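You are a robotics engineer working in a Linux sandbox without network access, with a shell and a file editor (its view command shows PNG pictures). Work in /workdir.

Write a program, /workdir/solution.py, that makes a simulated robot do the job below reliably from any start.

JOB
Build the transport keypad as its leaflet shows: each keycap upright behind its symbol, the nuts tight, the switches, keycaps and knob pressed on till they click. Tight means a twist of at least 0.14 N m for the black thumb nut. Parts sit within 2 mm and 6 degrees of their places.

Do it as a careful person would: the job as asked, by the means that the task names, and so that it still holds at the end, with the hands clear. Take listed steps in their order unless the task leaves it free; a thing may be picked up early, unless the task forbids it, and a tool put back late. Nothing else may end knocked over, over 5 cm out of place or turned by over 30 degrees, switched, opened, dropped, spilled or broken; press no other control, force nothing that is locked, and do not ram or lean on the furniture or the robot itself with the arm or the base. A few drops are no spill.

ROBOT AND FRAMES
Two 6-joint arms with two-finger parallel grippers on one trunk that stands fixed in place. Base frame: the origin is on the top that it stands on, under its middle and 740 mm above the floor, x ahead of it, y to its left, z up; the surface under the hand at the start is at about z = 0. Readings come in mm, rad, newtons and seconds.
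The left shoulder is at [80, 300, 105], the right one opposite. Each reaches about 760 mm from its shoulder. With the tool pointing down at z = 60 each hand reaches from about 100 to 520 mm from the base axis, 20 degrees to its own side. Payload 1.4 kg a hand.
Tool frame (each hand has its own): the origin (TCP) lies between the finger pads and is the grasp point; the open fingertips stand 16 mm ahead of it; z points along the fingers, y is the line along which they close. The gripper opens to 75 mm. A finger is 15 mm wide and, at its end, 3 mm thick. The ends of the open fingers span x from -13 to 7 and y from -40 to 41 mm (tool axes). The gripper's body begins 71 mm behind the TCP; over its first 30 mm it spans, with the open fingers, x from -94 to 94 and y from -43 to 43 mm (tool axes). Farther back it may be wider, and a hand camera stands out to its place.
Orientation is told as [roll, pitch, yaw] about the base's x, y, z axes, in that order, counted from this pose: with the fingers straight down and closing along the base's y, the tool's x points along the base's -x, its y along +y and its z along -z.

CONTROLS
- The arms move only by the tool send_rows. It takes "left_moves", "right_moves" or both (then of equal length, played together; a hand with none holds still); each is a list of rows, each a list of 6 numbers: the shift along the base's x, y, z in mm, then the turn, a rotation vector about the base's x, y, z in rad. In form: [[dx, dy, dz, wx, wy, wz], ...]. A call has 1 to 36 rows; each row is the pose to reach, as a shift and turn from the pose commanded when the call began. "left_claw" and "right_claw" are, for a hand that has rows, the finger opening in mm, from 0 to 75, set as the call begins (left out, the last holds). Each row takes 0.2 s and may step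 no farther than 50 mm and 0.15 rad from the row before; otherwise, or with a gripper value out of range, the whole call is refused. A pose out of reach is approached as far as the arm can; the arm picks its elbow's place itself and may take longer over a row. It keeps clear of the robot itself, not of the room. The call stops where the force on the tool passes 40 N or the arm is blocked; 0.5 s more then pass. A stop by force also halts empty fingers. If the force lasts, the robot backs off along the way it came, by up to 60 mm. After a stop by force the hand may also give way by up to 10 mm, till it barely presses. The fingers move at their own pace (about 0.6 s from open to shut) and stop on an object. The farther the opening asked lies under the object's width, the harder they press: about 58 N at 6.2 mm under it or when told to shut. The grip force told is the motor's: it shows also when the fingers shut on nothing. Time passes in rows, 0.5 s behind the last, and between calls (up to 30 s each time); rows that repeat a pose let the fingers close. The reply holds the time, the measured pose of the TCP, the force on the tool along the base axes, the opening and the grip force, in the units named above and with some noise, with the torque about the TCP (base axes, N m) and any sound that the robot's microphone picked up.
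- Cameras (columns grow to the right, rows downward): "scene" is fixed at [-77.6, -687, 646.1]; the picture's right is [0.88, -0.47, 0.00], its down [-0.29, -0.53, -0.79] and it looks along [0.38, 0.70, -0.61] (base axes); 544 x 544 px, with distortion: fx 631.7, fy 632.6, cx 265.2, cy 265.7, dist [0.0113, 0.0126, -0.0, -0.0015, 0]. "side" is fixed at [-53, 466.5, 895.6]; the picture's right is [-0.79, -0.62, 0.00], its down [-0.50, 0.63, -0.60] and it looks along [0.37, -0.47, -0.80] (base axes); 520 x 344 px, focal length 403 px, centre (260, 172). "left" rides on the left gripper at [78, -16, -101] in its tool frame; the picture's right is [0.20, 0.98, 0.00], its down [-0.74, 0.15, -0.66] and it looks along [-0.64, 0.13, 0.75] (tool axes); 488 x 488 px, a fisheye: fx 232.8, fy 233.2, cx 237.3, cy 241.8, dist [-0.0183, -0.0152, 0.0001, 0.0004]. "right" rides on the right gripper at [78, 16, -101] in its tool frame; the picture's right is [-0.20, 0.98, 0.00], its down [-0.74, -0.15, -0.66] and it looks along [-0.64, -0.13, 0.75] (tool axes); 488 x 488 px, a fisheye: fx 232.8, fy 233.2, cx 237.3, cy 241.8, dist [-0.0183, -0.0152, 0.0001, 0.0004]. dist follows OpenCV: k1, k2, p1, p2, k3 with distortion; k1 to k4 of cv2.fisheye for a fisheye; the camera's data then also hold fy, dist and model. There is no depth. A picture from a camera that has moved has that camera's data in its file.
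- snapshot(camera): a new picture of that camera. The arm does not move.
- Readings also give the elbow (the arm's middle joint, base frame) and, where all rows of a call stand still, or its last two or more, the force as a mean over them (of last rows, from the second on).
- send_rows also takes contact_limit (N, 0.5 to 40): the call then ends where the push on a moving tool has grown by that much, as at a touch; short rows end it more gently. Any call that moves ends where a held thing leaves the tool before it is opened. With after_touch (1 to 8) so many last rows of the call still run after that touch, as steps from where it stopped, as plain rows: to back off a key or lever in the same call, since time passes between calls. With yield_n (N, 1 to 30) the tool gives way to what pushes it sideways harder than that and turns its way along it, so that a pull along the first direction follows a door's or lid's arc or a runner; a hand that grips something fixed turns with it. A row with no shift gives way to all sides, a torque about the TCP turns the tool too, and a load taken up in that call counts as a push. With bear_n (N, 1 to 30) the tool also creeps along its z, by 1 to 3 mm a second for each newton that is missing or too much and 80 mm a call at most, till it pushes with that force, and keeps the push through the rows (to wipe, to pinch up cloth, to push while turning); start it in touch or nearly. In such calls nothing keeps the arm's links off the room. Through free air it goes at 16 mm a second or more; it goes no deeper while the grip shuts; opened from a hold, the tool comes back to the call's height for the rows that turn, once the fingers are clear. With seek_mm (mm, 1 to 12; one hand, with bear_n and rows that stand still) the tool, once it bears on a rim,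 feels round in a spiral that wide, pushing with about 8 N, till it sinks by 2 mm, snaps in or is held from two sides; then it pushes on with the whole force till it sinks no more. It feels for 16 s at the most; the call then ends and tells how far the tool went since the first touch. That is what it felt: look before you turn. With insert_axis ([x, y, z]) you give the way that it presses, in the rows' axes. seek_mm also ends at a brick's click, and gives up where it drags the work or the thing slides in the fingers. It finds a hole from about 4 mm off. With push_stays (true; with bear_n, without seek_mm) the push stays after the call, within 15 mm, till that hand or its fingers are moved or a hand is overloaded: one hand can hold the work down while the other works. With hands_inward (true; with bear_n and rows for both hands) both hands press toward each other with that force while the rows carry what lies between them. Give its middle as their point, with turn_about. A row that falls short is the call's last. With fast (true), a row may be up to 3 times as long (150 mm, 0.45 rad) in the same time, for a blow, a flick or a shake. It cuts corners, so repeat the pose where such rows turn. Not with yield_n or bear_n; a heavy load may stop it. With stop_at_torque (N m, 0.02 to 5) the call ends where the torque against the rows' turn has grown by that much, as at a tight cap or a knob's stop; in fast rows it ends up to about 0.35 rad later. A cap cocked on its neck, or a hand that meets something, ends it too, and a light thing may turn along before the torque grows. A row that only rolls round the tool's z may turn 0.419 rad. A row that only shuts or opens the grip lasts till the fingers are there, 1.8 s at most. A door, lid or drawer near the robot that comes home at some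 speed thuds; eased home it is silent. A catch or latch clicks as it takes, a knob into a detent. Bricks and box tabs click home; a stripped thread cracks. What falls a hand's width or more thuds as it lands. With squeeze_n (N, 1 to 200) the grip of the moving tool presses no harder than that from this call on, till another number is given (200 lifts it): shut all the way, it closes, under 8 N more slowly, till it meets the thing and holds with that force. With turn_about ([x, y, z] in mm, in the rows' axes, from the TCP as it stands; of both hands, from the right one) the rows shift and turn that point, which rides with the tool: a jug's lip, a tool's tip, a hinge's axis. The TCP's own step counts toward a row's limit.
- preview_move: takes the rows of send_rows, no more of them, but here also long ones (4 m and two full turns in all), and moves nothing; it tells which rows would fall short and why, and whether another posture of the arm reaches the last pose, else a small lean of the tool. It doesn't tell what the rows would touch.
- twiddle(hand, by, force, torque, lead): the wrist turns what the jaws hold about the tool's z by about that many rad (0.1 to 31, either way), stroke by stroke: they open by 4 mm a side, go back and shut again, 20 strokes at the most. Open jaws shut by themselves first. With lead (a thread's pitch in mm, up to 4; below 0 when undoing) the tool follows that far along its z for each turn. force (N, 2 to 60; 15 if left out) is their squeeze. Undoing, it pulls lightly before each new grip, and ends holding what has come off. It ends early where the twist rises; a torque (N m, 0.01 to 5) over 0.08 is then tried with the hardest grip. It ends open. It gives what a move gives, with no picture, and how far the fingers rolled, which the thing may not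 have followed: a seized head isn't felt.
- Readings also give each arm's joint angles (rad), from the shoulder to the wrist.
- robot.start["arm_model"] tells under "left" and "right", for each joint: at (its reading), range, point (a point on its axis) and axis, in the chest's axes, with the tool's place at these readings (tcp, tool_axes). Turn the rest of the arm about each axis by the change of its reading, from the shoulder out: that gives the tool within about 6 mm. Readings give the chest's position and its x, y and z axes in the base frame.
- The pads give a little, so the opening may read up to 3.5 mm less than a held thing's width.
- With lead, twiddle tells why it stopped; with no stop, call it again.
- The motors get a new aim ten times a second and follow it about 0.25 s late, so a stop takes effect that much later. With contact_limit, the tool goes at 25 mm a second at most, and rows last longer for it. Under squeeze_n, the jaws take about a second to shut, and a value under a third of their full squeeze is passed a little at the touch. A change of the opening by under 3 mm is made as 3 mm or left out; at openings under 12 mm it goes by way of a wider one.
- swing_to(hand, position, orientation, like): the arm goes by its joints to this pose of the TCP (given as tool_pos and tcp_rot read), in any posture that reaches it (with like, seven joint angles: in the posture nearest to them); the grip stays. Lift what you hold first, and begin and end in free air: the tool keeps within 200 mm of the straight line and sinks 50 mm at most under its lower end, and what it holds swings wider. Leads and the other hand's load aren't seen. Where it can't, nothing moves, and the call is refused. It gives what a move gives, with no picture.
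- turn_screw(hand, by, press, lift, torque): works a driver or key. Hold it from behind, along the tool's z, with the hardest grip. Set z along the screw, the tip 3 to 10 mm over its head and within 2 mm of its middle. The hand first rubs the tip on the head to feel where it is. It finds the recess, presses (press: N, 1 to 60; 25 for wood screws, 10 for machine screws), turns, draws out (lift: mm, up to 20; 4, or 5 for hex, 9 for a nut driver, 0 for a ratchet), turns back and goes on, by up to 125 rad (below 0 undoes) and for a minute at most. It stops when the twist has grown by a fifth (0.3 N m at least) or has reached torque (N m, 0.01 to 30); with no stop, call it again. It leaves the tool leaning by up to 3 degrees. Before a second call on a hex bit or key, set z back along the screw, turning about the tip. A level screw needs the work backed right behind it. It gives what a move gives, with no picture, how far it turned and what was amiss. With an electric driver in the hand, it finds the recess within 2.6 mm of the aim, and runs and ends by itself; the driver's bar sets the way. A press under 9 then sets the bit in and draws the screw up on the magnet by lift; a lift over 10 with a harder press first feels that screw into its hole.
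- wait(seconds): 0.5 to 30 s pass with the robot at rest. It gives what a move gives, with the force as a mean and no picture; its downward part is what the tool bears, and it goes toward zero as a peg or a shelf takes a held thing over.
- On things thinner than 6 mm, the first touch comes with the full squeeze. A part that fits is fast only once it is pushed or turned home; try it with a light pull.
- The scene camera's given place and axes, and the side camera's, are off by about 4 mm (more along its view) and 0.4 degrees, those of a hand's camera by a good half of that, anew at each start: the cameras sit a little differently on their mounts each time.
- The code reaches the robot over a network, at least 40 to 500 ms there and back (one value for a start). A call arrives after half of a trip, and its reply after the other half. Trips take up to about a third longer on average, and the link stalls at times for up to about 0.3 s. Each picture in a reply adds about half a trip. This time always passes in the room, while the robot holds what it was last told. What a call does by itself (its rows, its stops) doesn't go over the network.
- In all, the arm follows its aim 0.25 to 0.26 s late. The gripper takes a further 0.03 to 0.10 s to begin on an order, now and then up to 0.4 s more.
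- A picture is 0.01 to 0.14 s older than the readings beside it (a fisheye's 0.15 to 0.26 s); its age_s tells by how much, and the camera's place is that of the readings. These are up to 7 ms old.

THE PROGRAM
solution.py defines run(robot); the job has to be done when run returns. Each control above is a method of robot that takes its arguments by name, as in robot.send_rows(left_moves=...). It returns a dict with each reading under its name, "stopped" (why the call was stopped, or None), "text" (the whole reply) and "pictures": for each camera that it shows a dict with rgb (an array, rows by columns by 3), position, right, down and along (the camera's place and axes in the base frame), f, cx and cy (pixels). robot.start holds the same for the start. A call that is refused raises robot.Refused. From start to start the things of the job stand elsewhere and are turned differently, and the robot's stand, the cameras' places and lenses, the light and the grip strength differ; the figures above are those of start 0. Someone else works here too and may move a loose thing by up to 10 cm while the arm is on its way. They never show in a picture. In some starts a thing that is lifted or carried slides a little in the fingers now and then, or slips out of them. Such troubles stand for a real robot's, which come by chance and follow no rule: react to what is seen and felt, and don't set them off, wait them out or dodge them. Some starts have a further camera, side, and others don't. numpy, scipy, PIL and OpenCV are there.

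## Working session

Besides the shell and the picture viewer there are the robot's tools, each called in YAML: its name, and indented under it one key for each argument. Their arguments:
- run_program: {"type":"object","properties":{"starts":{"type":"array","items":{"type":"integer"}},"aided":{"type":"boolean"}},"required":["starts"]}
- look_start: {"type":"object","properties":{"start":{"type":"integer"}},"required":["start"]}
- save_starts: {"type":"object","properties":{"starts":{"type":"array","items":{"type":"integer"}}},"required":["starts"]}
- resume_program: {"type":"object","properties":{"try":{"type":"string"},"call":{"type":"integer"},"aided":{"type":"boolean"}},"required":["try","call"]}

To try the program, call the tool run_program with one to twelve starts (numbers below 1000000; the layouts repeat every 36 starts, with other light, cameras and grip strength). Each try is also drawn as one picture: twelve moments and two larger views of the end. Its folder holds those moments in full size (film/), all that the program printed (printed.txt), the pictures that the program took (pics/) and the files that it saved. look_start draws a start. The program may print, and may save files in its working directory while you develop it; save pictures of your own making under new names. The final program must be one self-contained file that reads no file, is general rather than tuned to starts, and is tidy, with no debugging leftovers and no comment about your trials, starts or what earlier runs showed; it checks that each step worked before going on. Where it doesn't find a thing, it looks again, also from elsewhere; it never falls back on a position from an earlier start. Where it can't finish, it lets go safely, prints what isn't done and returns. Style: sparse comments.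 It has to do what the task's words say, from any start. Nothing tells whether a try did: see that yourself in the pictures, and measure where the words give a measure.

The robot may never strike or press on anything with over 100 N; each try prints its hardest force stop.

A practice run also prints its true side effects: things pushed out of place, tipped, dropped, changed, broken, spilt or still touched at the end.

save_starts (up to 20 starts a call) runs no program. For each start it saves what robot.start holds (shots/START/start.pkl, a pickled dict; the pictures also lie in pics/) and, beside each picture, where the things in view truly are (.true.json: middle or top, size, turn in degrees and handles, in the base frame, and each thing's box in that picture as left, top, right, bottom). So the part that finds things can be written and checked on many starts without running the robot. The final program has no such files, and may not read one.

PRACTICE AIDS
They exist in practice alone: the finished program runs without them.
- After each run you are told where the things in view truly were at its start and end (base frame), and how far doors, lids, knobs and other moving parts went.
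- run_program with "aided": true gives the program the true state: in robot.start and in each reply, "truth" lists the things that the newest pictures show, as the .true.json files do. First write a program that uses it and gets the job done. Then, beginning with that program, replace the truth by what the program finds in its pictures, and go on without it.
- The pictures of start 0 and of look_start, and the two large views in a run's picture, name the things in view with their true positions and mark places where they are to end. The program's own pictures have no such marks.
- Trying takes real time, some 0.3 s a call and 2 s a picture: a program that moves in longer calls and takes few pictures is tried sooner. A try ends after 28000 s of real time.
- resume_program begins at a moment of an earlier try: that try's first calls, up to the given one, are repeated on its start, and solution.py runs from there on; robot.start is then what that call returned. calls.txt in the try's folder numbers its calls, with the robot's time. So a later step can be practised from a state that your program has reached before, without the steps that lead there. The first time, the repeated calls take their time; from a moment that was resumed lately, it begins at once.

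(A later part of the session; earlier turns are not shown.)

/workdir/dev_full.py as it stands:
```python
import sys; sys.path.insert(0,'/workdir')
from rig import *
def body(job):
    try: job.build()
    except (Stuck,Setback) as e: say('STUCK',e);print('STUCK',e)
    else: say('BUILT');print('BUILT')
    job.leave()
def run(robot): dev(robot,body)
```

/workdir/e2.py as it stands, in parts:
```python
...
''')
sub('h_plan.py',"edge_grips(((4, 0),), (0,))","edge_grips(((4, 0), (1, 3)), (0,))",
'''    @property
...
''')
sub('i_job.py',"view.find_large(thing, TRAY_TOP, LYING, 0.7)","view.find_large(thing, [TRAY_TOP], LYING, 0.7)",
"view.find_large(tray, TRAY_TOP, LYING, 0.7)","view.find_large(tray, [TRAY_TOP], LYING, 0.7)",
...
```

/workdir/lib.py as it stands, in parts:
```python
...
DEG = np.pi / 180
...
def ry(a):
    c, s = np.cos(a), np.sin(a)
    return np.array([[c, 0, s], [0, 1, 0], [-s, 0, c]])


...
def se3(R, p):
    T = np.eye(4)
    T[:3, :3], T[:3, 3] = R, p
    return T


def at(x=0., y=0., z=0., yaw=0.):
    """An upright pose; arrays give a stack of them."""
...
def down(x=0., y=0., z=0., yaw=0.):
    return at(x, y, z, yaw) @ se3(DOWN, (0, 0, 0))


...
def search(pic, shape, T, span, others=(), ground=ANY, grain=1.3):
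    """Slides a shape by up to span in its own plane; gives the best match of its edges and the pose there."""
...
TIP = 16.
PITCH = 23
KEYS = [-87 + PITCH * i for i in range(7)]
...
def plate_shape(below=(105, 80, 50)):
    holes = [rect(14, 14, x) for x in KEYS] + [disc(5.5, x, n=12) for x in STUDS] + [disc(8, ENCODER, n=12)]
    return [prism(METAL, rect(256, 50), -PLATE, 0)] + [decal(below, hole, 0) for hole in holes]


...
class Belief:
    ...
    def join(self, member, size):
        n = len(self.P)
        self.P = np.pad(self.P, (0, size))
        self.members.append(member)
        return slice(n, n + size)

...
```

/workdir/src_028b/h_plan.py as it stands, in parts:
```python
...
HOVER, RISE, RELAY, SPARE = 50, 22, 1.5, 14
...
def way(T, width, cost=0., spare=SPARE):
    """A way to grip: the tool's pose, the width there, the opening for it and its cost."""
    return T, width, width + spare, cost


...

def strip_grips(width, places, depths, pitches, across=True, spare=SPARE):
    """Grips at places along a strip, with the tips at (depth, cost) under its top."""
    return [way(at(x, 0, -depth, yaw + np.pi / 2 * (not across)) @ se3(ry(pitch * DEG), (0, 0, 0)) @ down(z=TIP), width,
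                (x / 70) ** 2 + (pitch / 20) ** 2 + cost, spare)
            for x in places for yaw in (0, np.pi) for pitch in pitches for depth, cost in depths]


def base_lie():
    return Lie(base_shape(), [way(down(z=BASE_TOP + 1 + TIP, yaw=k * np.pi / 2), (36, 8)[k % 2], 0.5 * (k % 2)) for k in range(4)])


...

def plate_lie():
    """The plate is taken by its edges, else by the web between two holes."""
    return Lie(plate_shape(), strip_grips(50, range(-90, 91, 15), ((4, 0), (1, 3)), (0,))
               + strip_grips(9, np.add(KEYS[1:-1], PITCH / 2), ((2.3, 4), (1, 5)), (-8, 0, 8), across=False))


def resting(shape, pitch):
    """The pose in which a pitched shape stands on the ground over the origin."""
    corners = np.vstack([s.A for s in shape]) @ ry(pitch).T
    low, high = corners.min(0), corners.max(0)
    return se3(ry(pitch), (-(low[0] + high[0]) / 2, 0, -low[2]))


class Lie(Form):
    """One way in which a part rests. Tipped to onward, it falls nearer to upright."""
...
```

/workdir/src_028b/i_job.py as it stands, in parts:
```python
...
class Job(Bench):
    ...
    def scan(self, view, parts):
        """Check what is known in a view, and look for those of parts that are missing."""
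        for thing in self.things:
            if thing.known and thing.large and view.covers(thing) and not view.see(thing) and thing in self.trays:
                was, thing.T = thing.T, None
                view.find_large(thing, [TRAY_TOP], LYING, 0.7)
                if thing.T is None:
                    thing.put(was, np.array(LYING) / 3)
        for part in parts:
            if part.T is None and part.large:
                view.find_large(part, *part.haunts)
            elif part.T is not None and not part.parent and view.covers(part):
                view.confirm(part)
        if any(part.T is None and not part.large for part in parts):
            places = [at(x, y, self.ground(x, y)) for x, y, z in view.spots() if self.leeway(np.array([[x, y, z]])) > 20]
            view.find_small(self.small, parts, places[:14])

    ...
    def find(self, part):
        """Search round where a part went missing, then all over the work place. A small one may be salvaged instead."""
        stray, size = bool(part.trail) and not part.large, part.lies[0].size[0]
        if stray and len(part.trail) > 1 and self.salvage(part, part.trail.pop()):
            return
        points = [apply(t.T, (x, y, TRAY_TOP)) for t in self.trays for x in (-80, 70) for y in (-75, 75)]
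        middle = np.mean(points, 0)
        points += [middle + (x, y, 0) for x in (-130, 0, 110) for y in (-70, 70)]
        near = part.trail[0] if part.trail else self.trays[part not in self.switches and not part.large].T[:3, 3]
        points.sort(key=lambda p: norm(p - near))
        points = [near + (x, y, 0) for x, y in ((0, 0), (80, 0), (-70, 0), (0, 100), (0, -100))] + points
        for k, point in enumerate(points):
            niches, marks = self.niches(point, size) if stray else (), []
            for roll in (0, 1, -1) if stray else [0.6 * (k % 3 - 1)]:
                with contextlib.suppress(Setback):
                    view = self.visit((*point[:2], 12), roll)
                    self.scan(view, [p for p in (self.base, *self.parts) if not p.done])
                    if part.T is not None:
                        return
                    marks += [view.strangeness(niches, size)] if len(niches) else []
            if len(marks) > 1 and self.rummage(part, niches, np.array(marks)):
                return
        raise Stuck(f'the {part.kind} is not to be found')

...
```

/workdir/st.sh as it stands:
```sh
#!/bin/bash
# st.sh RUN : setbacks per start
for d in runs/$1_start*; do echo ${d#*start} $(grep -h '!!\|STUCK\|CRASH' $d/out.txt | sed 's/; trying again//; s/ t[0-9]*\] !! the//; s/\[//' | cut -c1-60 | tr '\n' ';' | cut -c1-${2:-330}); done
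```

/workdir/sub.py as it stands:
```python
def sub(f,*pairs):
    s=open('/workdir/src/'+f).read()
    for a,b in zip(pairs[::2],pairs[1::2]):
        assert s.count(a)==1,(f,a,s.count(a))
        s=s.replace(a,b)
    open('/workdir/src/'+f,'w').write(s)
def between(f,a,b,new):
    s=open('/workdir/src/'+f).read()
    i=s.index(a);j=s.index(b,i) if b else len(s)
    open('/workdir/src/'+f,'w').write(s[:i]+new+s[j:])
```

```bash
cd /workdir && cat > e1.py <<'EOF'
from sub import *
between('h_plan.py','def strip_grips(','def base_lie','''def strip_grips(width, places, depths, pitches, spare=SPARE):
    """Grips across a strip at places along it, with the tips at (depth, cost) under its top."""
    return [way(at(x, 0, -depth, yaw) @ se3(ry(pitch * DEG), (0, 0, 0)) @ down(z=TIP), width, (x / 70) ** 2 + (pitch / 20) ** 2 + cost, spare)
            for x in places for yaw in (0, np.pi) for pitch in pitches for depth, cost in depths]


''')
between('h_plan.py','def plate_lie(','def resting','''def plate_lie():
    """The plate is taken by its edges, else by the web between two holes, into which only a corner of each fingertip fits."""
    webs = [way(at(x, 0, -depth, yaw) @ se3(ry(pitch * DEG), (4 * np.sign(pitch), 0, 0)) @ down(-6.5 * np.sign(pitch), 0, TIP), 9, (x / 70) ** 2 + cost)
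            for x in np.add(KEYS[1:-1], PITCH / 2) for yaw in (np.pi / 2, -np.pi / 2)
            for pitch, depth, cost in ((-18, 3.8, 4), (-28, 4.4, 4.5), (14, 2.4, 5.5), (-14, 1.4, 6.5))]
    return Lie(plate_shape(), strip_grips(50, range(-90, 91, 15), ((4, 0), (1, 3)), (0,)) + webs)


''')
sub('i_job.py',"""        for part in parts:
            if part.T is None and part.large:""","""        for part in sorted(parts, key=lambda p: p.T is not None):
            if part.T is None and part.large:""",
"self.scan(view, [p for p in (self.base, *self.parts) if not p.done])","self.scan(view, [self.base] * (self.base.T is None) + [p for p in self.parts if not p.done])")
EOF
python3 e1.py && python3 build.py && python3 t64.py 415 416 419 426 421 2>&1 | tail -30; cat ins.py endv.py
```

```text
415 [250.  30.   0.   0.   0. 150.] 4.5s
  board none [ 4. -1. 41. 45.  0. -1.] [248.  33.  41.] tilt46
416 [ 205.  -60.    0.   -0.   -0. -150.] 4.1s
419 [250.  30.   0.   0.   0. -30.] 4.6s
  board none [ -2.   2.  41. -45.  -0.  -1.] [249.  33.  41.] tilt45
426 [250.  30.   0.   0.   0. -30.] 4.9s
421 [250.  30.   0.   0.   0. -30.] 3.2s
  board none [ -2.   2.  40. -46.   0.  -0.] [250.  33.  40.] tilt46
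{('board', np.float64(50.0)): 68, ('board', np.float64(34.5)): 41, ('board', 'none'): 3, ('plate', np.int64(50)): 97, ('plate', np.int64(9)): 7}
import re,glob,sys,numpy as np,collections
np.set_printoptions(precision=2,suppress=True,linewidth=200)
R=collections.defaultdict(list)
for f in [f for r in sys.argv[1:] for f in glob.glob(f'runs/{r}_*/out.txt')]:
    for m in re.finditer(r'# in (\w+) (\d+) \[(.*?)\]',open(f).read()):
        k=m[1] if m[1] in('board','plate','nut','switch','knob') else 'cap'
        R[k].append([int(m[2]),*map(float,m[3].split())])
for k,r in R.items():
    r=np.array(r);print(k.ljust(7),np.bincount(r[:,0].astype(int)),r[:,1:].mean(0),r[:,1:].std(0))
# endv.py RUN [START...] : the last near view of each try, laid flat in the base's frame
from show import *
run=sys.argv[1];ims=[];lab=[]
for d in sorted(glob.glob(f'runs/{int(run):03d}_start*')):
    st=d.split('start')[1]
    if sys.argv[2:] and st not in sys.argv[2:]: continue
    V=pickle.load(open(d+'/views.pkl','rb'));n=V[-1]['n']
    v=[x for x in load_views(f'{run}:{st}',[n]) if x['n']==n][-1]
    B=[T for k,T in v['all'] if k=='base']
    if not B: continue
    x,y=np.meshgrid(np.arange(-140,140,.45),np.arange(50,-62,-.45))
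    P=apply(B[0],np.stack([x,y,0*x+42],-1))
    ims.append(v['pic'].sample(v['pic'].pixel(P)).clip(0,255).astype(np.uint8)[...,::-1]);lab.append(st)
mont(ims,'v/a.png',2,labels=lab)
```

```bash
cd /workdir && cp -r src src_031 && cp dev_full.py solution.py
```

```text
(no output)
```

run_program:
  starts: [468,469,470,472,473,476,477,478,479,481,482,487]

```text
start 468: the program ran to its end; ended at 1496 s after 877 calls; force stops 0; side effects: none; picture: runs/031_start468/film.png
truly, at the start (base frame, mm): keypad base middle [314.0, -1.0, 20.0], turned 154.0 degrees; circuit board middle [488.0, 269.0, 21.0], turned 162.0 degrees; switch plate middle [379.0, 267.0, 19.0], turned -90.0 degrees; black thumb nut middle [437.0, -205.0, 15.0], turned 101.0 degrees; black thumb nut middle [436.0, -249.0, 15.0], turned 99.0 degrees; key switch middle [291.0, 351.0, 16.0], turned -90.0 degrees; key switch middle [291.0, 295.0, 16.0], turned -90.0 degrees; key switch middle [291.0, 239.0, 16.0], turned -90.0 degrees; key switch middle [291.0, 183.0, 16.0], turned -90.0 degrees; key switch middle [231.0, 323.0, 16.0], turned -90.0 degrees; key switch middle [242.0, 282.0, 16.0], turned 165.0 degrees; key switch middle [231.0, 211.0, 16.0], turned -90.0 degrees; grey keycap middle [252.0, -225.0, 13.0], turned -94.0 degrees; blue keycap middle [320.0, -257.0, 13.0], turned -94.0 degrees; green keycap middle [252.0, -343.0, 13.0], turned -21.0 degrees; white keycap middle [312.0, -369.0, 13.0], turned -94.0 degrees
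truly, at the end (base frame, mm): keypad base middle [222.0, -45.0, 20.0], turned 30.0 degrees; circuit board middle [222.0, -45.0, 30.0], turned 30.0 degrees; switch plate middle [223.0, -45.0, 27.0], turned 30.0 degrees; black thumb nut middle [322.0, 12.0, 35.0], turned -150.0 degrees; black thumb nut middle [122.0, -103.0, 35.0], turned 3.0 degrees; key switch middle [148.0, -89.0, 31.0], turned -150.0 degrees; key switch middle [207.0, -54.0, 31.0], turned 30.0 degrees; key switch middle [187.0, -66.0, 31.0], turned 30.0 degrees; key switch middle [168.0, -78.0, 31.0], turned 30.0 degrees; key switch middle [267.0, -20.0, 31.0], turned 30.0 degrees; key switch middle [227.0, -43.0, 31.0], turned 120.0 degrees; key switch middle [247.0, -31.0, 31.0], turned 30.0 degrees; grey keycap middle [148.0, -89.0, 41.0], turned 30.0 degrees; blue keycap middle [168.0, -78.0, 41.0], turned 30.0 degrees; green keycap middle [187.0, -66.0, 41.0], turned 30.0 degrees; white keycap middle [207.0, -54.0, 41.0], turned 30.0 degrees
BUILT

start 469: the program ran to its end; ended at 1214 s after 816 calls; force stops 0; side effects: none; picture: runs/031_start469/film.png
truly, at the start (base frame, mm): keypad base middle [208.0, 39.0, 20.0], turned -148.0 degrees; circuit board middle [380.0, 420.0, 26.0], turned 92.0 degrees; switch plate middle [324.0, 336.0, 19.0], turned -92.0 degrees; black thumb nut middle [373.0, -170.0, 15.0], turned 179.0 degrees; black thumb nut middle [372.0, -230.0, 15.0], turned 179.0 degrees; key switch middle [244.0, 406.0, 16.0], turned 122.0 degrees; key switch middle [256.0, 356.0, 16.0], turned 40.0 degrees; key switch middle [235.0, 311.0, 16.0], turned -92.0 degrees; key switch middle [233.0, 255.0, 16.0], turned -92.0 degrees; key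 switch middle [178.0, 397.0, 16.0], turned -92.0 degrees; key switch middle [176.0, 341.0, 16.0], turned -92.0 degrees; key switch middle [174.0, 285.0, 16.0], turned -92.0 degrees; grey keycap middle [208.0, -202.0, 13.0], turned -91.0 degrees; blue keycap middle [277.0, -231.0, 13.0], turned -91.0 degrees; green keycap middle [203.0, -296.0, 13.0], turned -26.0 degrees; white keycap middle [290.0, -327.0, 13.0], turned -105.0 degrees
truly, at the end (base frame, mm): keypad base middle [250.0, -5.0, 20.0], turned -31.0 degrees; circuit board middle [251.0, -5.0, 30.0], turned -32.0 degrees; switch plate middle [250.0, -4.0, 27.0], turned -31.0 degrees; black thumb nut middle [152.0, 55.0, 35.0], turned 176.0 degrees; black thumb nut middle [349.0, -65.0, 35.0], turned 112.0 degrees; key switch middle [176.0, 42.0, 31.0], turned -32.0 degrees; key switch middle [196.0, 30.0, 31.0], turned 59.0 degrees; key switch middle [235.0, 6.0, 31.0], turned 148.0 degrees; key switch middle [215.0, 18.0, 31.0], turned -31.0 degrees; key switch middle [294.0, -31.0, 31.0], turned 148.0 degrees; key switch middle [254.0, -7.0, 31.0], turned 148.0 degrees; key switch middle [274.0, -19.0, 31.0], turned -32.0 degrees; grey keycap middle [176.0, 42.0, 41.0], turned -32.0 degrees; blue keycap middle [196.0, 30.0, 41.0], turned -32.0 degrees; green keycap middle [215.0, 18.0, 41.0], turned -32.0 degrees; white keycap middle [235.0, 6.0, 41.0], turned 148.0 degrees
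BUILT

start 470: the program ran to its end; ended at 1502 s after 921 calls; force stops 0; side effects: none; picture: runs/031_start470/film.png
truly, at the start (base frame, mm): keypad base middle [260.0, 135.0, 20.0], turned 167.0 degrees; circuit board middle [467.0, 428.0, 28.0], turned 50.0 degrees; switch plate middle [372.0, 373.0, 19.0], turned -88.0 degrees; black thumb nut middle [420.0, -140.0, 15.0], turned -128.0 degrees; black thumb nut middle [418.0, -189.0, 15.0], turned 175.0 degrees; key switch middle [284.0, 455.0, 16.0], turned -89.0 degrees; key switch middle [287.0, 419.0, 16.0], turned 103.0 degrees; key switch middle [286.0, 343.0, 16.0], turned -89.0 degrees; key switch middle [287.0, 287.0, 16.0], turned -89.0 degrees; key switch middle [206.0, 440.0, 16.0], turned 137.0 degrees; key switch middle [225.0, 370.0, 16.0], turned -89.0 degrees; key switch middle [218.0, 333.0, 16.0], turned -18.0 degrees; grey keycap middle [256.0, -149.0, 13.0], turned -95.0 degrees; blue keycap middle [324.0, -183.0, 13.0], turned -95.0 degrees; green keycap middle [247.0, -261.0, 13.0], turned -95.0 degrees; white keycap middle [314.0, -295.0, 13.0], turned -95.0 degrees
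truly, at the end (base frame, mm): keypad base middle [186.0, -15.0, 20.0], turned -131.0 degrees; circuit board middle [187.0, -14.0, 30.0], turned -131.0 degrees; switch plate middle [187.0, -15.0, 27.0], turned -131.0 degrees; black thumb nut middle [262.0, 72.0, 35.0], turned 98.0 degrees; black thumb nut middle [111.0, -102.0, 35.0], turned 51.0 degrees; key switch middle [244.0, 51.0, 31.0], turned 49.0 degrees; key switch middle [229.0, 34.0, 31.0], turned -131.0 degrees; key switch middle [184.0, -19.0, 31.0], turned 49.0 degrees; key switch middle [169.0, -36.0, 31.0], turned -131.0 degrees; key switch middle [154.0, -53.0, 31.0], turned 49.0 degrees; key switch middle [214.0, 16.0, 31.0], turned 49.0 degrees; key switch middle [199.0, -1.0, 31.0], turned 139.0 degrees; grey keycap middle [244.0, 51.0, 40.0], turned -131.0 degrees; blue keycap middle [229.0, 34.0, 40.0], turned -130.0 degrees; green keycap middle [214.0, 16.0, 40.0], turned -132.0 degrees; white keycap middle [199.0, -1.0, 40.0], turned -132.0 degrees
BUILT

start 472: the program ran to its end; ended at 1514 s after 939 calls; force stops 0; side effects: none; picture: runs/031_start472/film.png
truly, at the start (base frame, mm): keypad base middle [320.0, 48.0, 20.0], turned -176.0 degrees; circuit board middle [476.0, 454.0, 27.0], turned -86.0 degrees; switch plate middle [374.0, 396.0, 19.0], turned -87.0 degrees; black thumb nut middle [412.0, -120.0, 15.0], turned 179.0 degrees; black thumb nut middle [411.0, -180.0, 15.0], turned 179.0 degrees; key switch middle [282.0, 475.0, 16.0], turned -87.0 degrees; key switch middle [285.0, 419.0, 16.0], turned -87.0 degrees; key switch middle [288.0, 363.0, 16.0], turned -87.0 degrees; key switch middle [291.0, 307.0, 16.0], turned -87.0 degrees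; key switch middle [216.0, 456.0, 16.0], turned 167.0 degrees; key switch middle [227.0, 388.0, 16.0], turned -87.0 degrees; key switch middle [219.0, 322.0, 16.0], turned -101.0 degrees; grey keycap middle [234.0, -162.0, 13.0], turned 135.0 degrees; blue keycap middle [316.0, -181.0, 13.0], turned -91.0 degrees; green keycap middle [245.0, -264.0, 13.0], turned -91.0 degrees; white keycap middle [296.0, -306.0, 13.0], turned 38.0 degrees
truly, at the end (base frame, mm): keypad base middle [256.0, 44.0, 20.0], turned -20.0 degrees; circuit board middle [256.0, 44.0, 30.0], turned -20.0 degrees; switch plate middle [256.0, 44.0, 27.0], turned -20.0 degrees; black thumb nut middle [364.0, 5.0, 35.0], turned -4.0 degrees; black thumb nut middle [148.0, 83.0, 35.0], turned 42.0 degrees; key switch middle [174.0, 73.0, 31.0], turned -110.0 degrees; key switch middle [196.0, 65.0, 31.0], turned 160.0 degrees; key switch middle [239.0, 50.0, 31.0], turned 160.0 degrees; key switch middle [217.0, 58.0, 31.0], turned -20.0 degrees; key switch middle [304.0, 26.0, 31.0], turned 160.0 degrees; key switch middle [261.0, 42.0, 31.0], turned 160.0 degrees; key switch middle [282.0, 34.0, 31.0], turned 160.0 degrees; grey keycap middle [174.0, 73.0, 40.0], turned -20.0 degrees; blue keycap middle [196.0, 65.0, 40.0], turned -21.0 degrees; green keycap middle [217.0, 58.0, 40.0], turned -20.0 degrees; white keycap middle [239.0, 50.0, 40.0], turned -110.0 degrees
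BUILT

start 473: the program ran to its end; ended at 1298 s after 916 calls; force stops 0; side effects: none; picture: runs/031_start473/film.png
truly, at the start (base frame, mm): keypad base middle [341.0, 34.0, 20.0], turned 8.0 degrees; circuit board middle [430.0, 503.0, 29.0], turned -58.0 degrees; switch plate middle [385.0, 391.0, 19.0], turned -91.0 degrees; black thumb nut middle [424.0, -120.0, 15.0], turned 175.0 degrees; black thumb nut middle [419.0, -180.0, 15.0], turned 175.0 degrees; key switch middle [298.0, 477.0, 16.0], turned -91.0 degrees; key switch middle [297.0, 439.0, 16.0], turned -90.0 degrees; key switch middle [296.0, 365.0, 16.0], turned -91.0 degrees; key switch middle [295.0, 309.0, 16.0], turned -91.0 degrees; key switch middle [237.0, 449.0, 16.0], turned -91.0 degrees; key switch middle [237.0, 393.0, 16.0], turned -91.0 degrees; key switch middle [252.0, 321.0, 16.0], turned 127.0 degrees; grey keycap middle [243.0, -118.0, 13.0], turned -87.0 degrees; blue keycap middle [324.0, -173.0, 13.0], turned -95.0 degrees; green keycap middle [247.0, -251.0, 13.0], turned -95.0 degrees; white keycap middle [299.0, -273.0, 13.0], turned 21.0 degrees
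truly, at the end (base frame, mm): keypad base middle [251.0, 30.0, 20.0], turned -21.0 degrees; circuit board middle [251.0, 31.0, 30.0], turned -21.0 degrees; switch plate middle [251.0, 30.0, 27.0], turned -21.0 degrees; black thumb nut middle [143.0, 71.0, 35.0], turned 147.0 degrees; black thumb nut middle [359.0, -10.0, 35.0], turned -17.0 degrees; key switch middle [170.0, 61.0, 31.0], turned -111.0 degrees; key switch middle [192.0, 53.0, 31.0], turned 159.0 degrees; key switch middle [299.0, 12.0, 31.0], turned 159.0 degrees; key switch middle [213.0, 45.0, 31.0], turned 159.0 degrees; key switch middle [235.0, 37.0, 31.0], turned 159.0 degrees; key switch middle [256.0, 28.0, 31.0], turned 159.0 degrees; key switch middle [278.0, 20.0, 31.0], turned 159.0 degrees; grey keycap middle [170.0, 61.0, 41.0], turned -21.0 degrees; blue keycap middle [192.0, 53.0, 41.0], turned -21.0 degrees; green keycap middle [213.0, 45.0, 41.0], turned -21.0 degrees; white keycap middle [235.0, 37.0, 41.0], turned -111.0 degrees
BUILT

start 476: the program ran to its end; ended at 1462 s after 865 calls; force stops 0; side effects: none; picture: runs/031_start476/film.png
truly, at the start (base frame, mm): keypad base middle [304.0, -189.0, 20.0], turned -12.0 degrees; circuit board middle [509.0, 225.0, 20.0], turned -136.0 degrees; switch plate middle [377.0, 185.0, 19.0], turned -86.0 degrees; black thumb nut middle [411.0, -330.0, 15.0], turned 176.0 degrees; black thumb nut middle [407.0, -390.0, 15.0], turned 176.0 degrees; key switch middle [284.0, 263.0, 16.0], turned -86.0 degrees; key switch middle [288.0, 207.0, 16.0], turned -86.0 degrees; key switch middle [292.0, 151.0, 16.0], turned -86.0 degrees; key switch middle [296.0, 95.0, 16.0], turned -86.0 degrees;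 key switch middle [226.0, 231.0, 16.0], turned -86.0 degrees; key switch middle [240.0, 183.0, 16.0], turned -164.0 degrees; key switch middle [234.0, 119.0, 16.0], turned -86.0 degrees; grey keycap middle [244.0, -353.0, 13.0], turned -94.0 degrees; blue keycap middle [312.0, -386.0, 13.0], turned -94.0 degrees; green keycap middle [228.0, -463.0, 13.0], turned -170.0 degrees; white keycap middle [316.0, -516.0, 13.0], turned -118.0 degrees
truly, at the end (base frame, mm): keypad base middle [272.0, -68.0, 20.0], turned -149.0 degrees; circuit board middle [272.0, -67.0, 30.0], turned -149.0 degrees; switch plate middle [272.0, -67.0, 27.0], turned -149.0 degrees; black thumb nut middle [173.0, -127.0, 35.0], turned -39.0 degrees; black thumb nut middle [370.0, -9.0, 35.0], turned -36.0 degrees; key switch middle [229.0, -94.0, 31.0], turned 31.0 degrees; key switch middle [347.0, -23.0, 31.0], turned -149.0 degrees; key switch middle [327.0, -34.0, 31.0], turned -149.0 degrees; key switch middle [288.0, -58.0, 31.0], turned -59.0 degrees; key switch middle [248.0, -82.0, 31.0], turned 31.0 degrees; key switch middle [268.0, -70.0, 31.0], turned -149.0 degrees; key switch middle [307.0, -46.0, 31.0], turned 31.0 degrees; grey keycap middle [347.0, -23.0, 41.0], turned -149.0 degrees; blue keycap middle [327.0, -34.0, 40.0], turned -149.0 degrees; green keycap middle [307.0, -46.0, 40.0], turned -150.0 degrees; white keycap middle [288.0, -58.0, 40.0], turned 31.0 degrees
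BUILT

start 477: the program ran to its end; ended at 1436 s after 959 calls; force stops 0; side effects: none; picture: runs/031_start477/film.png
truly, at the start (base frame, mm): keypad base middle [356.0, 99.0, 20.0], turned -19.0 degrees; circuit board middle [422.0, 421.0, 29.0], turned -85.0 degrees; switch plate middle [373.0, 377.0, 19.0], turned -92.0 degrees; black thumb nut middle [397.0, -132.0, 15.0], turned 169.0 degrees; black thumb nut middle [413.0, -193.0, 15.0], turned 179.0 degrees; key switch middle [288.0, 464.0, 16.0], turned -92.0 degrees; key switch middle [286.0, 408.0, 16.0], turned -92.0 degrees; key switch middle [285.0, 352.0, 16.0], turned -92.0 degrees; key switch middle [283.0, 296.0, 16.0], turned -92.0 degrees; key switch middle [227.0, 437.0, 16.0], turned -92.0 degrees; key switch middle [209.0, 384.0, 16.0], turned 22.0 degrees; key switch middle [224.0, 326.0, 16.0], turned -92.0 degrees; grey keycap middle [241.0, -161.0, 13.0], turned 25.0 degrees; blue keycap middle [317.0, -193.0, 13.0], turned -91.0 degrees; green keycap middle [246.0, -275.0, 13.0], turned -91.0 degrees; white keycap middle [315.0, -305.0, 13.0], turned -91.0 degrees
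truly, at the end (base frame, mm): keypad base middle [252.0, 11.0, 20.0], turned -21.0 degrees; circuit board middle [252.0, 11.0, 30.0], turned -21.0 degrees; switch plate middle [253.0, 11.0, 27.0], turned -21.0 degrees; black thumb nut middle [360.0, -30.0, 35.0], turned -167.0 degrees; black thumb nut middle [145.0, 52.0, 35.0], turned 142.0 degrees; key switch middle [172.0, 42.0, 31.0], turned 159.0 degrees; key switch middle [193.0, 34.0, 31.0], turned 159.0 degrees; key switch middle [236.0, 17.0, 31.0], turned 159.0 degrees; key switch middle [215.0, 25.0, 31.0], turned 159.0 degrees; key switch middle [258.0, 9.0, 31.0], turned 159.0 degrees; key switch middle [279.0, 1.0, 31.0], turned -111.0 degrees; key switch middle [301.0, -8.0, 31.0], turned 159.0 degrees; grey keycap middle [172.0, 42.0, 40.0], turned -21.0 degrees; blue keycap middle [193.0, 34.0, 41.0], turned -21.0 degrees; green keycap middle [215.0, 25.0, 41.0], turned -21.0 degrees; white keycap middle [236.0, 17.0, 41.0], turned 159.0 degrees
BUILT

start 478: the program ran to its end; ended at 1324 s after 916 calls; force stops 0; side effects: none; picture: runs/031_start478/film.png
truly, at the start (base frame, mm): keypad base middle [249.0, 18.0, 20.0], turned -7.0 degrees; circuit board middle [426.0, 433.0, 26.0], turned -161.0 degrees; switch plate middle [319.0, 349.0, 19.0], turned -88.0 degrees; black thumb nut middle [370.0, -190.0, 15.0], turned 174.0 degrees; black thumb nut middle [377.0, -253.0, 15.0], turned 48.0 degrees; key switch middle [243.0, 442.0, 16.0], turned -179.0 degrees; key switch middle [241.0, 387.0, 16.0], turned -90.0 degrees; key switch middle [232.0, 318.0, 16.0], turned -88.0 degrees; key switch middle [234.0, 262.0, 16.0], turned -88.0 degrees; key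 switch middle [169.0, 400.0, 16.0], turned -88.0 degrees; key switch middle [171.0, 344.0, 16.0], turned -88.0 degrees; key switch middle [173.0, 288.0, 16.0], turned -88.0 degrees; grey keycap middle [202.0, -208.0, 13.0], turned -96.0 degrees; blue keycap middle [269.0, -243.0, 13.0], turned -96.0 degrees; green keycap middle [191.0, -338.0, 13.0], turned 18.0 degrees; white keycap middle [258.0, -354.0, 13.0], turned -96.0 degrees
truly, at the end (base frame, mm): keypad base middle [230.0, 11.0, 20.0], turned 141.0 degrees; circuit board middle [230.0, 11.0, 30.0], turned 140.0 degrees; switch plate middle [231.0, 12.0, 27.0], turned 141.0 degrees; black thumb nut middle [141.0, 85.0, 35.0], turned 36.0 degrees; black thumb nut middle [319.0, -62.0, 35.0], turned 169.0 degrees; key switch middle [298.0, -44.0, 31.0], turned 140.0 degrees; key switch middle [280.0, -29.0, 31.0], turned 140.0 degrees; key switch middle [245.0, 0.0, 31.0], turned 140.0 degrees; key switch middle [262.0, -14.0, 31.0], turned -40.0 degrees; key switch middle [191.0, 44.0, 31.0], turned 141.0 degrees; key switch middle [227.0, 15.0, 31.0], turned 141.0 degrees; key switch middle [209.0, 29.0, 31.0], turned -40.0 degrees; grey keycap middle [298.0, -44.0, 41.0], turned 141.0 degrees; blue keycap middle [280.0, -29.0, 41.0], turned 141.0 degrees; green keycap middle [262.0, -14.0, 41.0], turned 141.0 degrees; white keycap middle [245.0, 0.0, 41.0], turned -40.0 degrees
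BUILT

start 479: the program ran to its end; ended at 1704 s after 1076 calls; force stops 0; side effects: none; picture: runs/031_start479/film.png
truly, at the start (base frame, mm): keypad base middle [340.0, 48.0, 20.0], turned -26.0 degrees; circuit board middle [422.0, 443.0, 28.0], turned 98.0 degrees; switch plate middle [379.0, 333.0, 19.0], turned -87.0 degrees; black thumb nut middle [416.0, -115.0, 15.0], turned -180.0 degrees; black thumb nut middle [436.0, -181.0, 15.0], turned -122.0 degrees; key switch middle [287.0, 413.0, 16.0], turned -87.0 degrees; key switch middle [290.0, 357.0, 16.0], turned -87.0 degrees; key switch middle [311.0, 307.0, 16.0], turned 125.0 degrees; key switch middle [295.0, 245.0, 16.0], turned -87.0 degrees; key switch middle [228.0, 382.0, 16.0], turned -87.0 degrees; key switch middle [231.0, 326.0, 16.0], turned -87.0 degrees; key switch middle [234.0, 270.0, 16.0], turned -87.0 degrees; grey keycap middle [251.0, -149.0, 13.0], turned -90.0 degrees; blue keycap middle [321.0, -177.0, 13.0], turned -90.0 degrees; green keycap middle [251.0, -261.0, 13.0], turned -90.0 degrees; white keycap middle [331.0, -280.0, 13.0], turned 17.0 degrees
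truly, at the end (base frame, mm): keypad base middle [248.0, 32.0, 20.0], turned 159.0 degrees; circuit board middle [248.0, 32.0, 30.0], turned 159.0 degrees; switch plate middle [248.0, 32.0, 27.0], turned 159.0 degrees; black thumb nut middle [140.0, 72.0, 35.0], turned 136.0 degrees; black thumb nut middle [355.0, -9.0, 35.0], turned 70.0 degrees; key switch middle [330.0, 2.0, 31.0], turned 160.0 degrees; key switch middle [265.0, 26.0, 31.0], turned 159.0 degrees; key switch middle [308.0, 10.0, 31.0], turned 159.0 degrees; key switch middle [287.0, 18.0, 31.0], turned -20.0 degrees; key switch middle [222.0, 42.0, 31.0], turned -111.0 degrees; key switch middle [243.0, 34.0, 31.0], turned 160.0 degrees; key switch middle [200.0, 50.0, 31.0], turned -20.0 degrees; grey keycap middle [330.0, 2.0, 41.0], turned 159.0 degrees; blue keycap middle [308.0, 10.0, 41.0], turned 159.0 degrees; green keycap middle [287.0, 18.0, 41.0], turned 160.0 degrees; white keycap middle [265.0, 26.0, 40.0], turned -110.0 degrees
BUILT

start 481: the program ran to its end; ended at 1525 s after 950 calls; force stops 0; side effects: none; picture: runs/031_start481/film.png
truly, at the start (base frame, mm): keypad base middle [225.0, 36.0, 20.0], turned -18.0 degrees; circuit board middle [386.0, 398.0, 26.0], turned 69.0 degrees; switch plate middle [329.0, 298.0, 19.0], turned -88.0 degrees; black thumb nut middle [366.0, -169.0, 15.0], turned -178.0 degrees; black thumb nut middle [367.0, -215.0, 15.0], turned -67.0 degrees; key switch middle [237.0, 379.0, 16.0], turned -88.0 degrees; key switch middle [239.0, 323.0, 16.0], turned -88.0 degrees; key switch middle [242.0, 267.0, 16.0], turned -88.0 degrees; key switch middle [244.0, 211.0, 16.0], turned -88.0 degrees; key switch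 middle [178.0, 348.0, 16.0], turned -88.0 degrees; key switch middle [188.0, 298.0, 16.0], turned -31.0 degrees; key switch middle [173.0, 218.0, 16.0], turned 46.0 degrees; grey keycap middle [186.0, -223.0, 13.0], turned -99.0 degrees; blue keycap middle [274.0, -234.0, 13.0], turned -88.0 degrees; green keycap middle [207.0, -321.0, 13.0], turned -88.0 degrees; white keycap middle [263.0, -332.0, 13.0], turned 70.0 degrees
truly, at the end (base frame, mm): keypad base middle [239.0, -45.0, 20.0], turned -160.0 degrees; circuit board middle [240.0, -45.0, 30.0], turned -160.0 degrees; switch plate middle [240.0, -44.0, 27.0], turned -160.0 degrees; black thumb nut middle [347.0, -5.0, 35.0], turned 148.0 degrees; black thumb nut middle [131.0, -84.0, 35.0], turned 33.0 degrees; key switch middle [322.0, -14.0, 31.0], turned 20.0 degrees; key switch middle [300.0, -22.0, 31.0], turned 20.0 degrees; key switch middle [278.0, -30.0, 31.0], turned -160.0 degrees; key switch middle [257.0, -38.0, 31.0], turned -160.0 degrees; key switch middle [192.0, -62.0, 31.0], turned 20.0 degrees; key switch middle [235.0, -46.0, 31.0], turned 110.0 degrees; key switch middle [214.0, -54.0, 31.0], turned -160.0 degrees; grey keycap middle [322.0, -14.0, 41.0], turned -160.0 degrees; blue keycap middle [300.0, -22.0, 41.0], turned -160.0 degrees; green keycap middle [278.0, -30.0, 41.0], turned -160.0 degrees; white keycap middle [257.0, -38.0, 41.0], turned 20.0 degrees
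BUILT

start 482: the program ran to its end; ended at 1292 s after 882 calls; force stops 0; side effects: none; picture: runs/031_start482/film.png
truly, at the start (base frame, mm): keypad base middle [346.0, 51.0, 20.0], turned -35.0 degrees; circuit board middle [413.0, 473.0, 29.0], turned -54.0 degrees; switch plate middle [374.0, 368.0, 19.0], turned -89.0 degrees; black thumb nut middle [421.0, -133.0, 15.0], turned -180.0 degrees; black thumb nut middle [421.0, -193.0, 15.0], turned -180.0 degrees; key switch middle [285.0, 450.0, 16.0], turned -89.0 degrees; key switch middle [286.0, 394.0, 16.0], turned -89.0 degrees; key switch middle [286.0, 338.0, 16.0], turned -89.0 degrees; key switch middle [287.0, 282.0, 16.0], turned -89.0 degrees; key switch middle [210.0, 433.0, 16.0], turned 157.0 degrees; key switch middle [222.0, 379.0, 16.0], turned 18.0 degrees; key switch middle [227.0, 309.0, 16.0], turned -89.0 degrees; grey keycap middle [256.0, -167.0, 13.0], turned -90.0 degrees; blue keycap middle [325.0, -177.0, 13.0], turned 101.0 degrees; green keycap middle [270.0, -280.0, 13.0], turned 51.0 degrees; white keycap middle [326.0, -307.0, 13.0], turned -90.0 degrees
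truly, at the end (base frame, mm): keypad base middle [253.0, 39.0, 20.0], turned -22.0 degrees; circuit board middle [253.0, 39.0, 30.0], turned -22.0 degrees; switch plate middle [253.0, 40.0, 27.0], turned -22.0 degrees; black thumb nut middle [146.0, 83.0, 35.0], turned 62.0 degrees; black thumb nut middle [359.0, -4.0, 35.0], turned 136.0 degrees; key switch middle [172.0, 73.0, 31.0], turned -112.0 degrees; key switch middle [194.0, 64.0, 31.0], turned 157.0 degrees; key switch middle [236.0, 47.0, 31.0], turned 157.0 degrees; key switch middle [215.0, 55.0, 31.0], turned -23.0 degrees; key switch middle [300.0, 20.0, 31.0], turned 157.0 degrees; key switch middle [257.0, 38.0, 31.0], turned -113.0 degrees; key switch middle [279.0, 29.0, 31.0], turned 157.0 degrees; grey keycap middle [172.0, 73.0, 41.0], turned -23.0 degrees; blue keycap middle [194.0, 64.0, 41.0], turned -22.0 degrees; green keycap middle [215.0, 55.0, 41.0], turned -23.0 degrees; white keycap middle [236.0, 47.0, 41.0], turned 158.0 degrees
BUILT

start 487: the program ran to its end; ended at 1302 s after 919 calls; force stops 0; side effects: none; picture: runs/031_start487/film.png
truly, at the start (base frame, mm): keypad base middle [309.0, 23.0, 20.0], turned 175.0 degrees; circuit board middle [390.0, 424.0, 28.0], turned 137.0 degrees; switch plate middle [331.0, 349.0, 19.0], turned -89.0 degrees; black thumb nut middle [370.0, -172.0, 15.0], turned 175.0 degrees; black thumb nut middle [375.0, -221.0, 15.0], turned -162.0 degrees; key switch middle [241.0, 430.0, 16.0], turned -89.0 degrees; key switch middle [245.0, 384.0, 16.0], turned -138.0 degrees; key switch middle [244.0, 319.0, 16.0], turned -89.0 degrees; key switch middle [245.0, 263.0, 16.0], turned -89.0 degrees; key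 switch middle [182.0, 401.0, 16.0], turned -89.0 degrees; key switch middle [183.0, 345.0, 16.0], turned -89.0 degrees; key switch middle [176.0, 270.0, 16.0], turned -76.0 degrees; grey keycap middle [198.0, -178.0, 13.0], turned 143.0 degrees; blue keycap middle [270.0, -226.0, 13.0], turned -95.0 degrees; green keycap middle [193.0, -304.0, 13.0], turned -95.0 degrees; white keycap middle [255.0, -323.0, 13.0], turned -15.0 degrees
truly, at the end (base frame, mm): keypad base middle [238.0, 30.0, 20.0], turned 149.0 degrees; circuit board middle [238.0, 30.0, 30.0], turned 149.0 degrees; switch plate middle [239.0, 30.0, 27.0], turned 149.0 degrees; black thumb nut middle [336.0, -30.0, 35.0], turned 141.0 degrees; black thumb nut middle [140.0, 90.0, 35.0], turned 77.0 degrees; key switch middle [313.0, -15.0, 31.0], turned 148.0 degrees; key switch middle [294.0, -3.0, 31.0], turned -121.0 degrees; key switch middle [254.0, 21.0, 31.0], turned 149.0 degrees; key switch middle [274.0, 9.0, 31.0], turned -31.0 degrees; key switch middle [196.0, 56.0, 31.0], turned 149.0 degrees; key switch middle [215.0, 45.0, 31.0], turned 149.0 degrees; key switch middle [235.0, 33.0, 31.0], turned -32.0 degrees; grey keycap middle [313.0, -15.0, 40.0], turned 148.0 degrees; blue keycap middle [294.0, -3.0, 41.0], turned 149.0 degrees; green keycap middle [274.0, 9.0, 41.0], turned 148.0 degrees; white keycap middle [254.0, 21.0, 41.0], turned -122.0 degrees
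BUILT
```

```bash
cd /workdir; ./st.sh 031 500; python3 ins.py 031; for d in runs/031_*; do echo ${d#*start} $(grep -h '# stroke True\|# tight' $d/out.txt | awk '{if($4=="stroke") printf "[h%s T%s] ",$9,$12; else printf "tight %s | ",$5}') $(grep -h doubtful $d/out.txt | tail -1 | cut -d' ' -f4-) $(tail -1 $d/out.txt | cut -d' ' -f3); done; python3 endv.py 031
```

```text
468 318 nut is not on its seat;
469
470 653 purple slipped out;656 t1127] !! no way to move the purple;
472
473
476 452 switch is not where it was;
477 708 switch is not held right;
478
479 452 switch is not where it was;732 green slipped out;798 purple slipped out;887 t1453] !! no way to move the purple;889 way was blocked;
481 285 nut is not where it was;
482
487
board   [12] [-0.14 -0.18  0.61  0.11 -0.14  0.03] [0.36 0.32 0.35 0.18 0.17 0.09]
plate   [12] [-0.15  0.02  0.03 -0.06 -0.1  -0.  ] [0.26 0.42 0.46 0.21 0.14 0.08]
nut     [21  2  1  1] [ 0.1   0.05 -4.85 -0.   -0.15 -0.03] [0.45 0.35 0.49 0.28 0.16 0.08]
switch  [64 16  3  1] [ 0.34  0.13  0.87 -0.    0.1   0.01] [0.47 0.35 0.44 0.27 0.26 0.19]
cap     [83  1] [-0.08 -0.08  1.75  0.04 -0.09 -0.06] [0.58 0.45 0.47 0.47 0.36 0.35]
knob    [9 3] [-0.3  -0.4   0.77  0.13 -0.06 -0.06] [0.64 0.5  0.75 0.35 0.31 0.3 ]
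468 [h0.80 T0.23] tight 0.58 | [h1.23 T0.23] tight 0.56 | doubtful [] cpu109
469 [h1.43 T0.29] tight 0.67 | [h1.07 T0.22] tight 0.77 | doubtful [] cpu107
470 [h0.91 T0.29] tight 0.48 | [h1.19 T0.28] tight 0.66 | doubtful [] cpu123
472 [h1.18 T0.23] tight 0.65 | [h0.77 T0.22] tight 0.70 | doubtful [] cpu106
473 [h1.22 T0.29] tight 0.48 | [h0.58 T0.25] tight 0.36 | doubtful [] cpu101
476 [h0.65 T0.28] tight 0.45 | [h1.20 T0.21] tight 0.59 | doubtful [] cpu118
477 [h1.17 T0.15] tight 0.63 | [h0.87 T0.36] tight 0.48 | doubtful [] cpu113
478 [h1.38 T0.23] tight 0.63 | [h0.83 T0.26] tight 0.21 | doubtful [] cpu106
479 [h0.98 T0.27] tight 0.55 | [h0.82 T0.30] tight 0.54 | doubtful [] cpu258
481 [h0.81 T0.25] tight 0.41 | [h0.51 T0.26] tight 0.29 | doubtful [] cpu107
482 [h1.61 T0.21] tight 0.72 | [h0.63 T0.22] tight 0.22 | doubtful [] cpu102
487 [h1.43 T0.25] tight 0.77 | [h0.55 T0.18] tight 0.18 | doubtful [] cpu110
```

View /workdir/v/a.png

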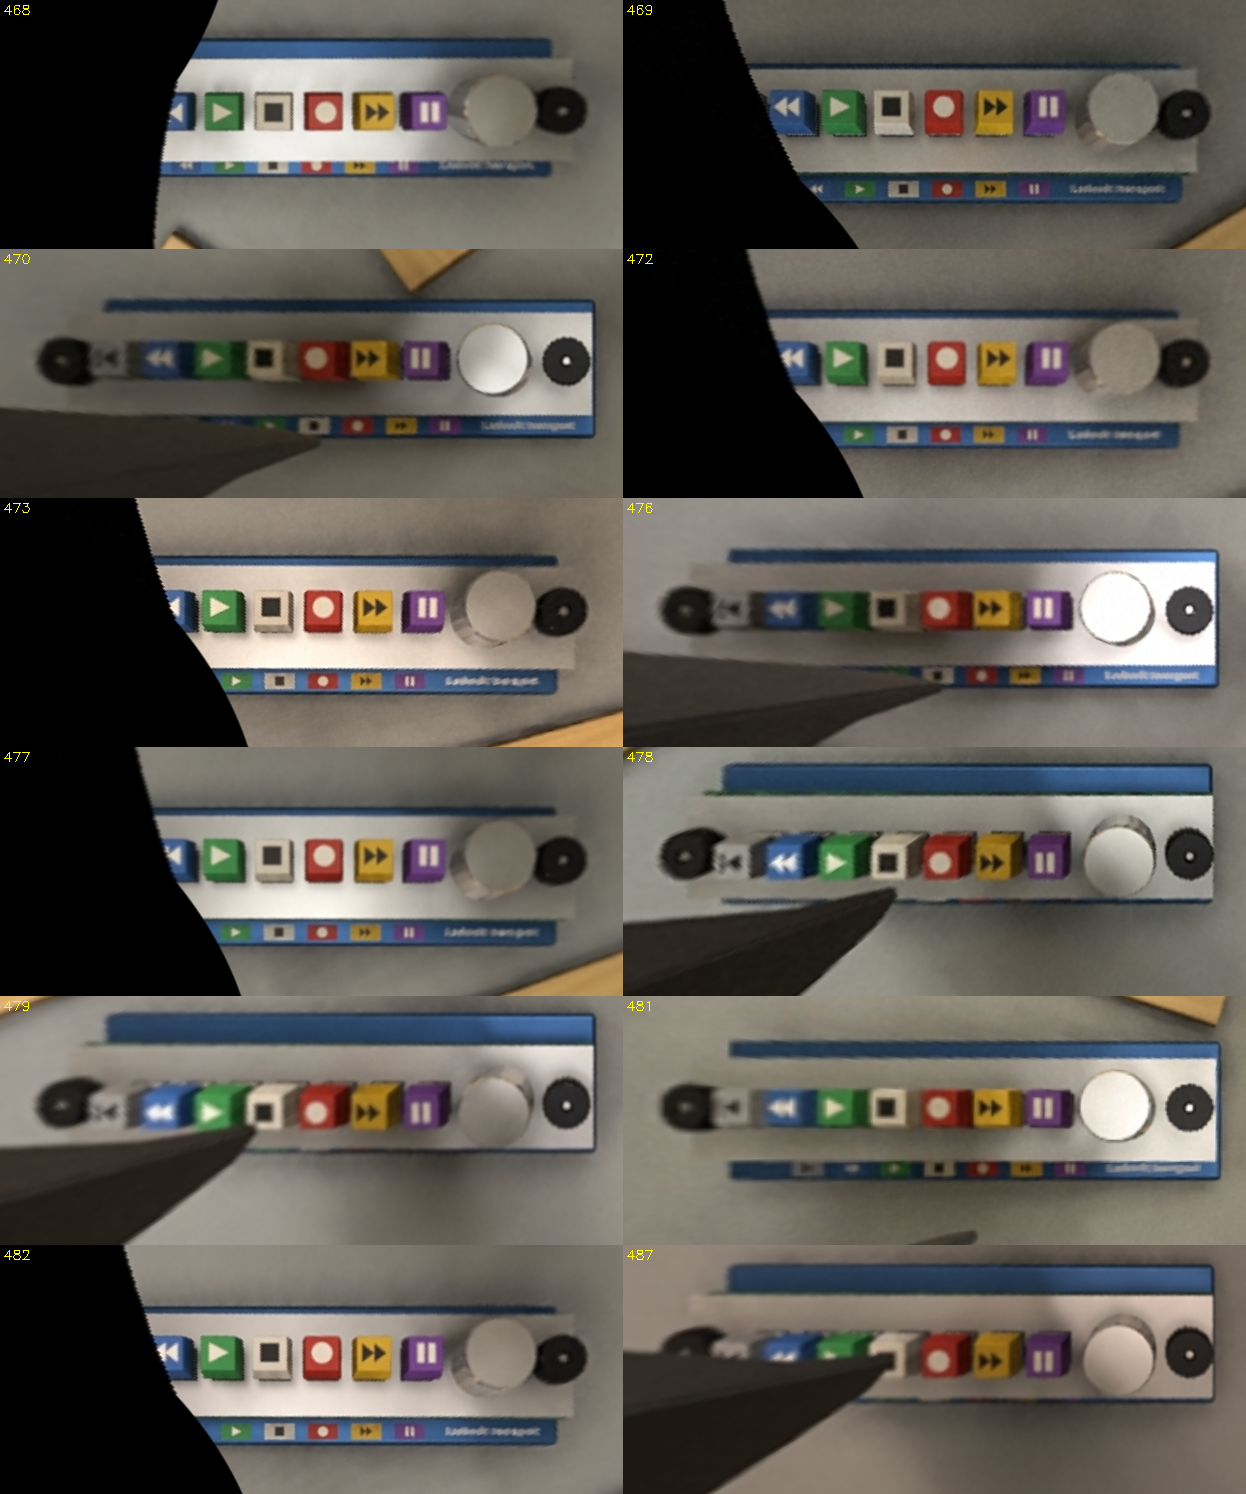

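```bash
cd /workdir && cat > tq.py <<'EOF'
import re,sys,glob
for f in sorted(glob.glob(f'runs/{sys.argv[1]}_*/out.txt')):
    L=open(f).read().split('\n')
    for i,l in enumerate(L):
        if '# stroke True' in l:
            j=i
            while "'n': 200" not in L[j]: j-=1
            R=[re.search(r' y(\S+) t.*Tz (\S+) w (\S+) (\S+)',x) for x in L[j:i]];R=[r for r in R if r]
            print(f[14:17],l.split()[0],'grip',R[-1][4],' '.join('%.0f:%s'%(float(r[1]),r[2][-3:] if r[2][0]!='-' else '-'+r[2][-3:]) for r in R[-7:]))
EOF
python3 tq.py 031
```

```text
468 [275 grip 57.90 -163:.00 -163:.04 -178:.13 168:.32 168:.23
468 [480 grip 57.60 105:.05 90:.09 75:.15 60:.24 60:.17 45:.31 45:.23
469 [248 grip 51.20 49:.14 35:.23 34:.14 20:.23 20:.17 5:.45 4:.29
469 [392 grip 50.40 116:.10 101:.22 101:.10 86:.28 85:.15 70:.33 70:.22
470 [292 grip 58.20 122:.10 107:.07 92:.09 78:.23 77:.22 63:.53 62:.29
470 [430 grip 58.00 -9:.09 -24:.13 -39:.14 -54:.25 -54:.21 -68:.50 -69:.28
472 [316 grip 57.70 55:.10 40:.29 40:.15 25:.23 25:.14 10:.35 10:.23
472 [473 grip 58.00 54:.00 39:.02 24:.12 10:.25 10:.13 -5:.26 -5:.22
473 [278 grip 51.80 38:.19 24:.23 24:.21 9:.24 8:.22 -6:.37 -6:.29
473 [457 grip 51.80 54:.02 54:.02 39:.14 24:.27 24:.12 10:.48 9:.25
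476 [269 grip 58.00 -178:.01 168:.11 153:.13 138:.25 138:.21 124:.29 124:.28
476 [414 grip 57.90 52:.05 37:.07 22:.11 6:.17 -9:.19 -23:.33 -23:.21
477 [258 grip 59.70 44:.04 28:.03 13:.04 -2:.10 -17:.15 -32:.35 -32:.15
477 [492 grip 59.80 109:.03 95:.22 94:.11 80:.23 79:.19 65:.43 65:.36
478 [261 grip 59.50 98:.03 82:.01 67:.10 52:.04 37:.19 22:.24 22:.23
478 [441 grip 58.70 48:.04 34:.08 19:.22 19:.12 4:.18 -10:.34 -11:.26
479 [292 grip 53.00 69:.12 54:.22 54:.16 39:.26 38:.16 24:.40 24:.27
479 [445 grip 52.90 72:.17 56:.27 56:.12 42:.23 42:.22 27:.38 27:.30
481 [279 grip 54.60 56:.25 56:.09 41:.24 41:.18 25:.14 11:.32 10:.25
481 [474 grip 54.80 -178:.08 166:.09 151:.11 136:.13 121:.20 107:.42 106:.26
482 [253 grip 50.10 101:.07 85:.06 70:.09 55:.08 40:.12 25:.42 25:.21
482 [435 grip 50.40 1:.06 -14:.07 -29:.14 -44:.07 -60:.18 -74:.30 -74:.22
487 [264 grip 49.70 84:.11 70:.11 55:.19 40:.24 40:.20 25:.41 25:.25
487 [420 grip 49.80 46:.00 46:.00 31:.09 16:.10 2:.33 2:.18
```

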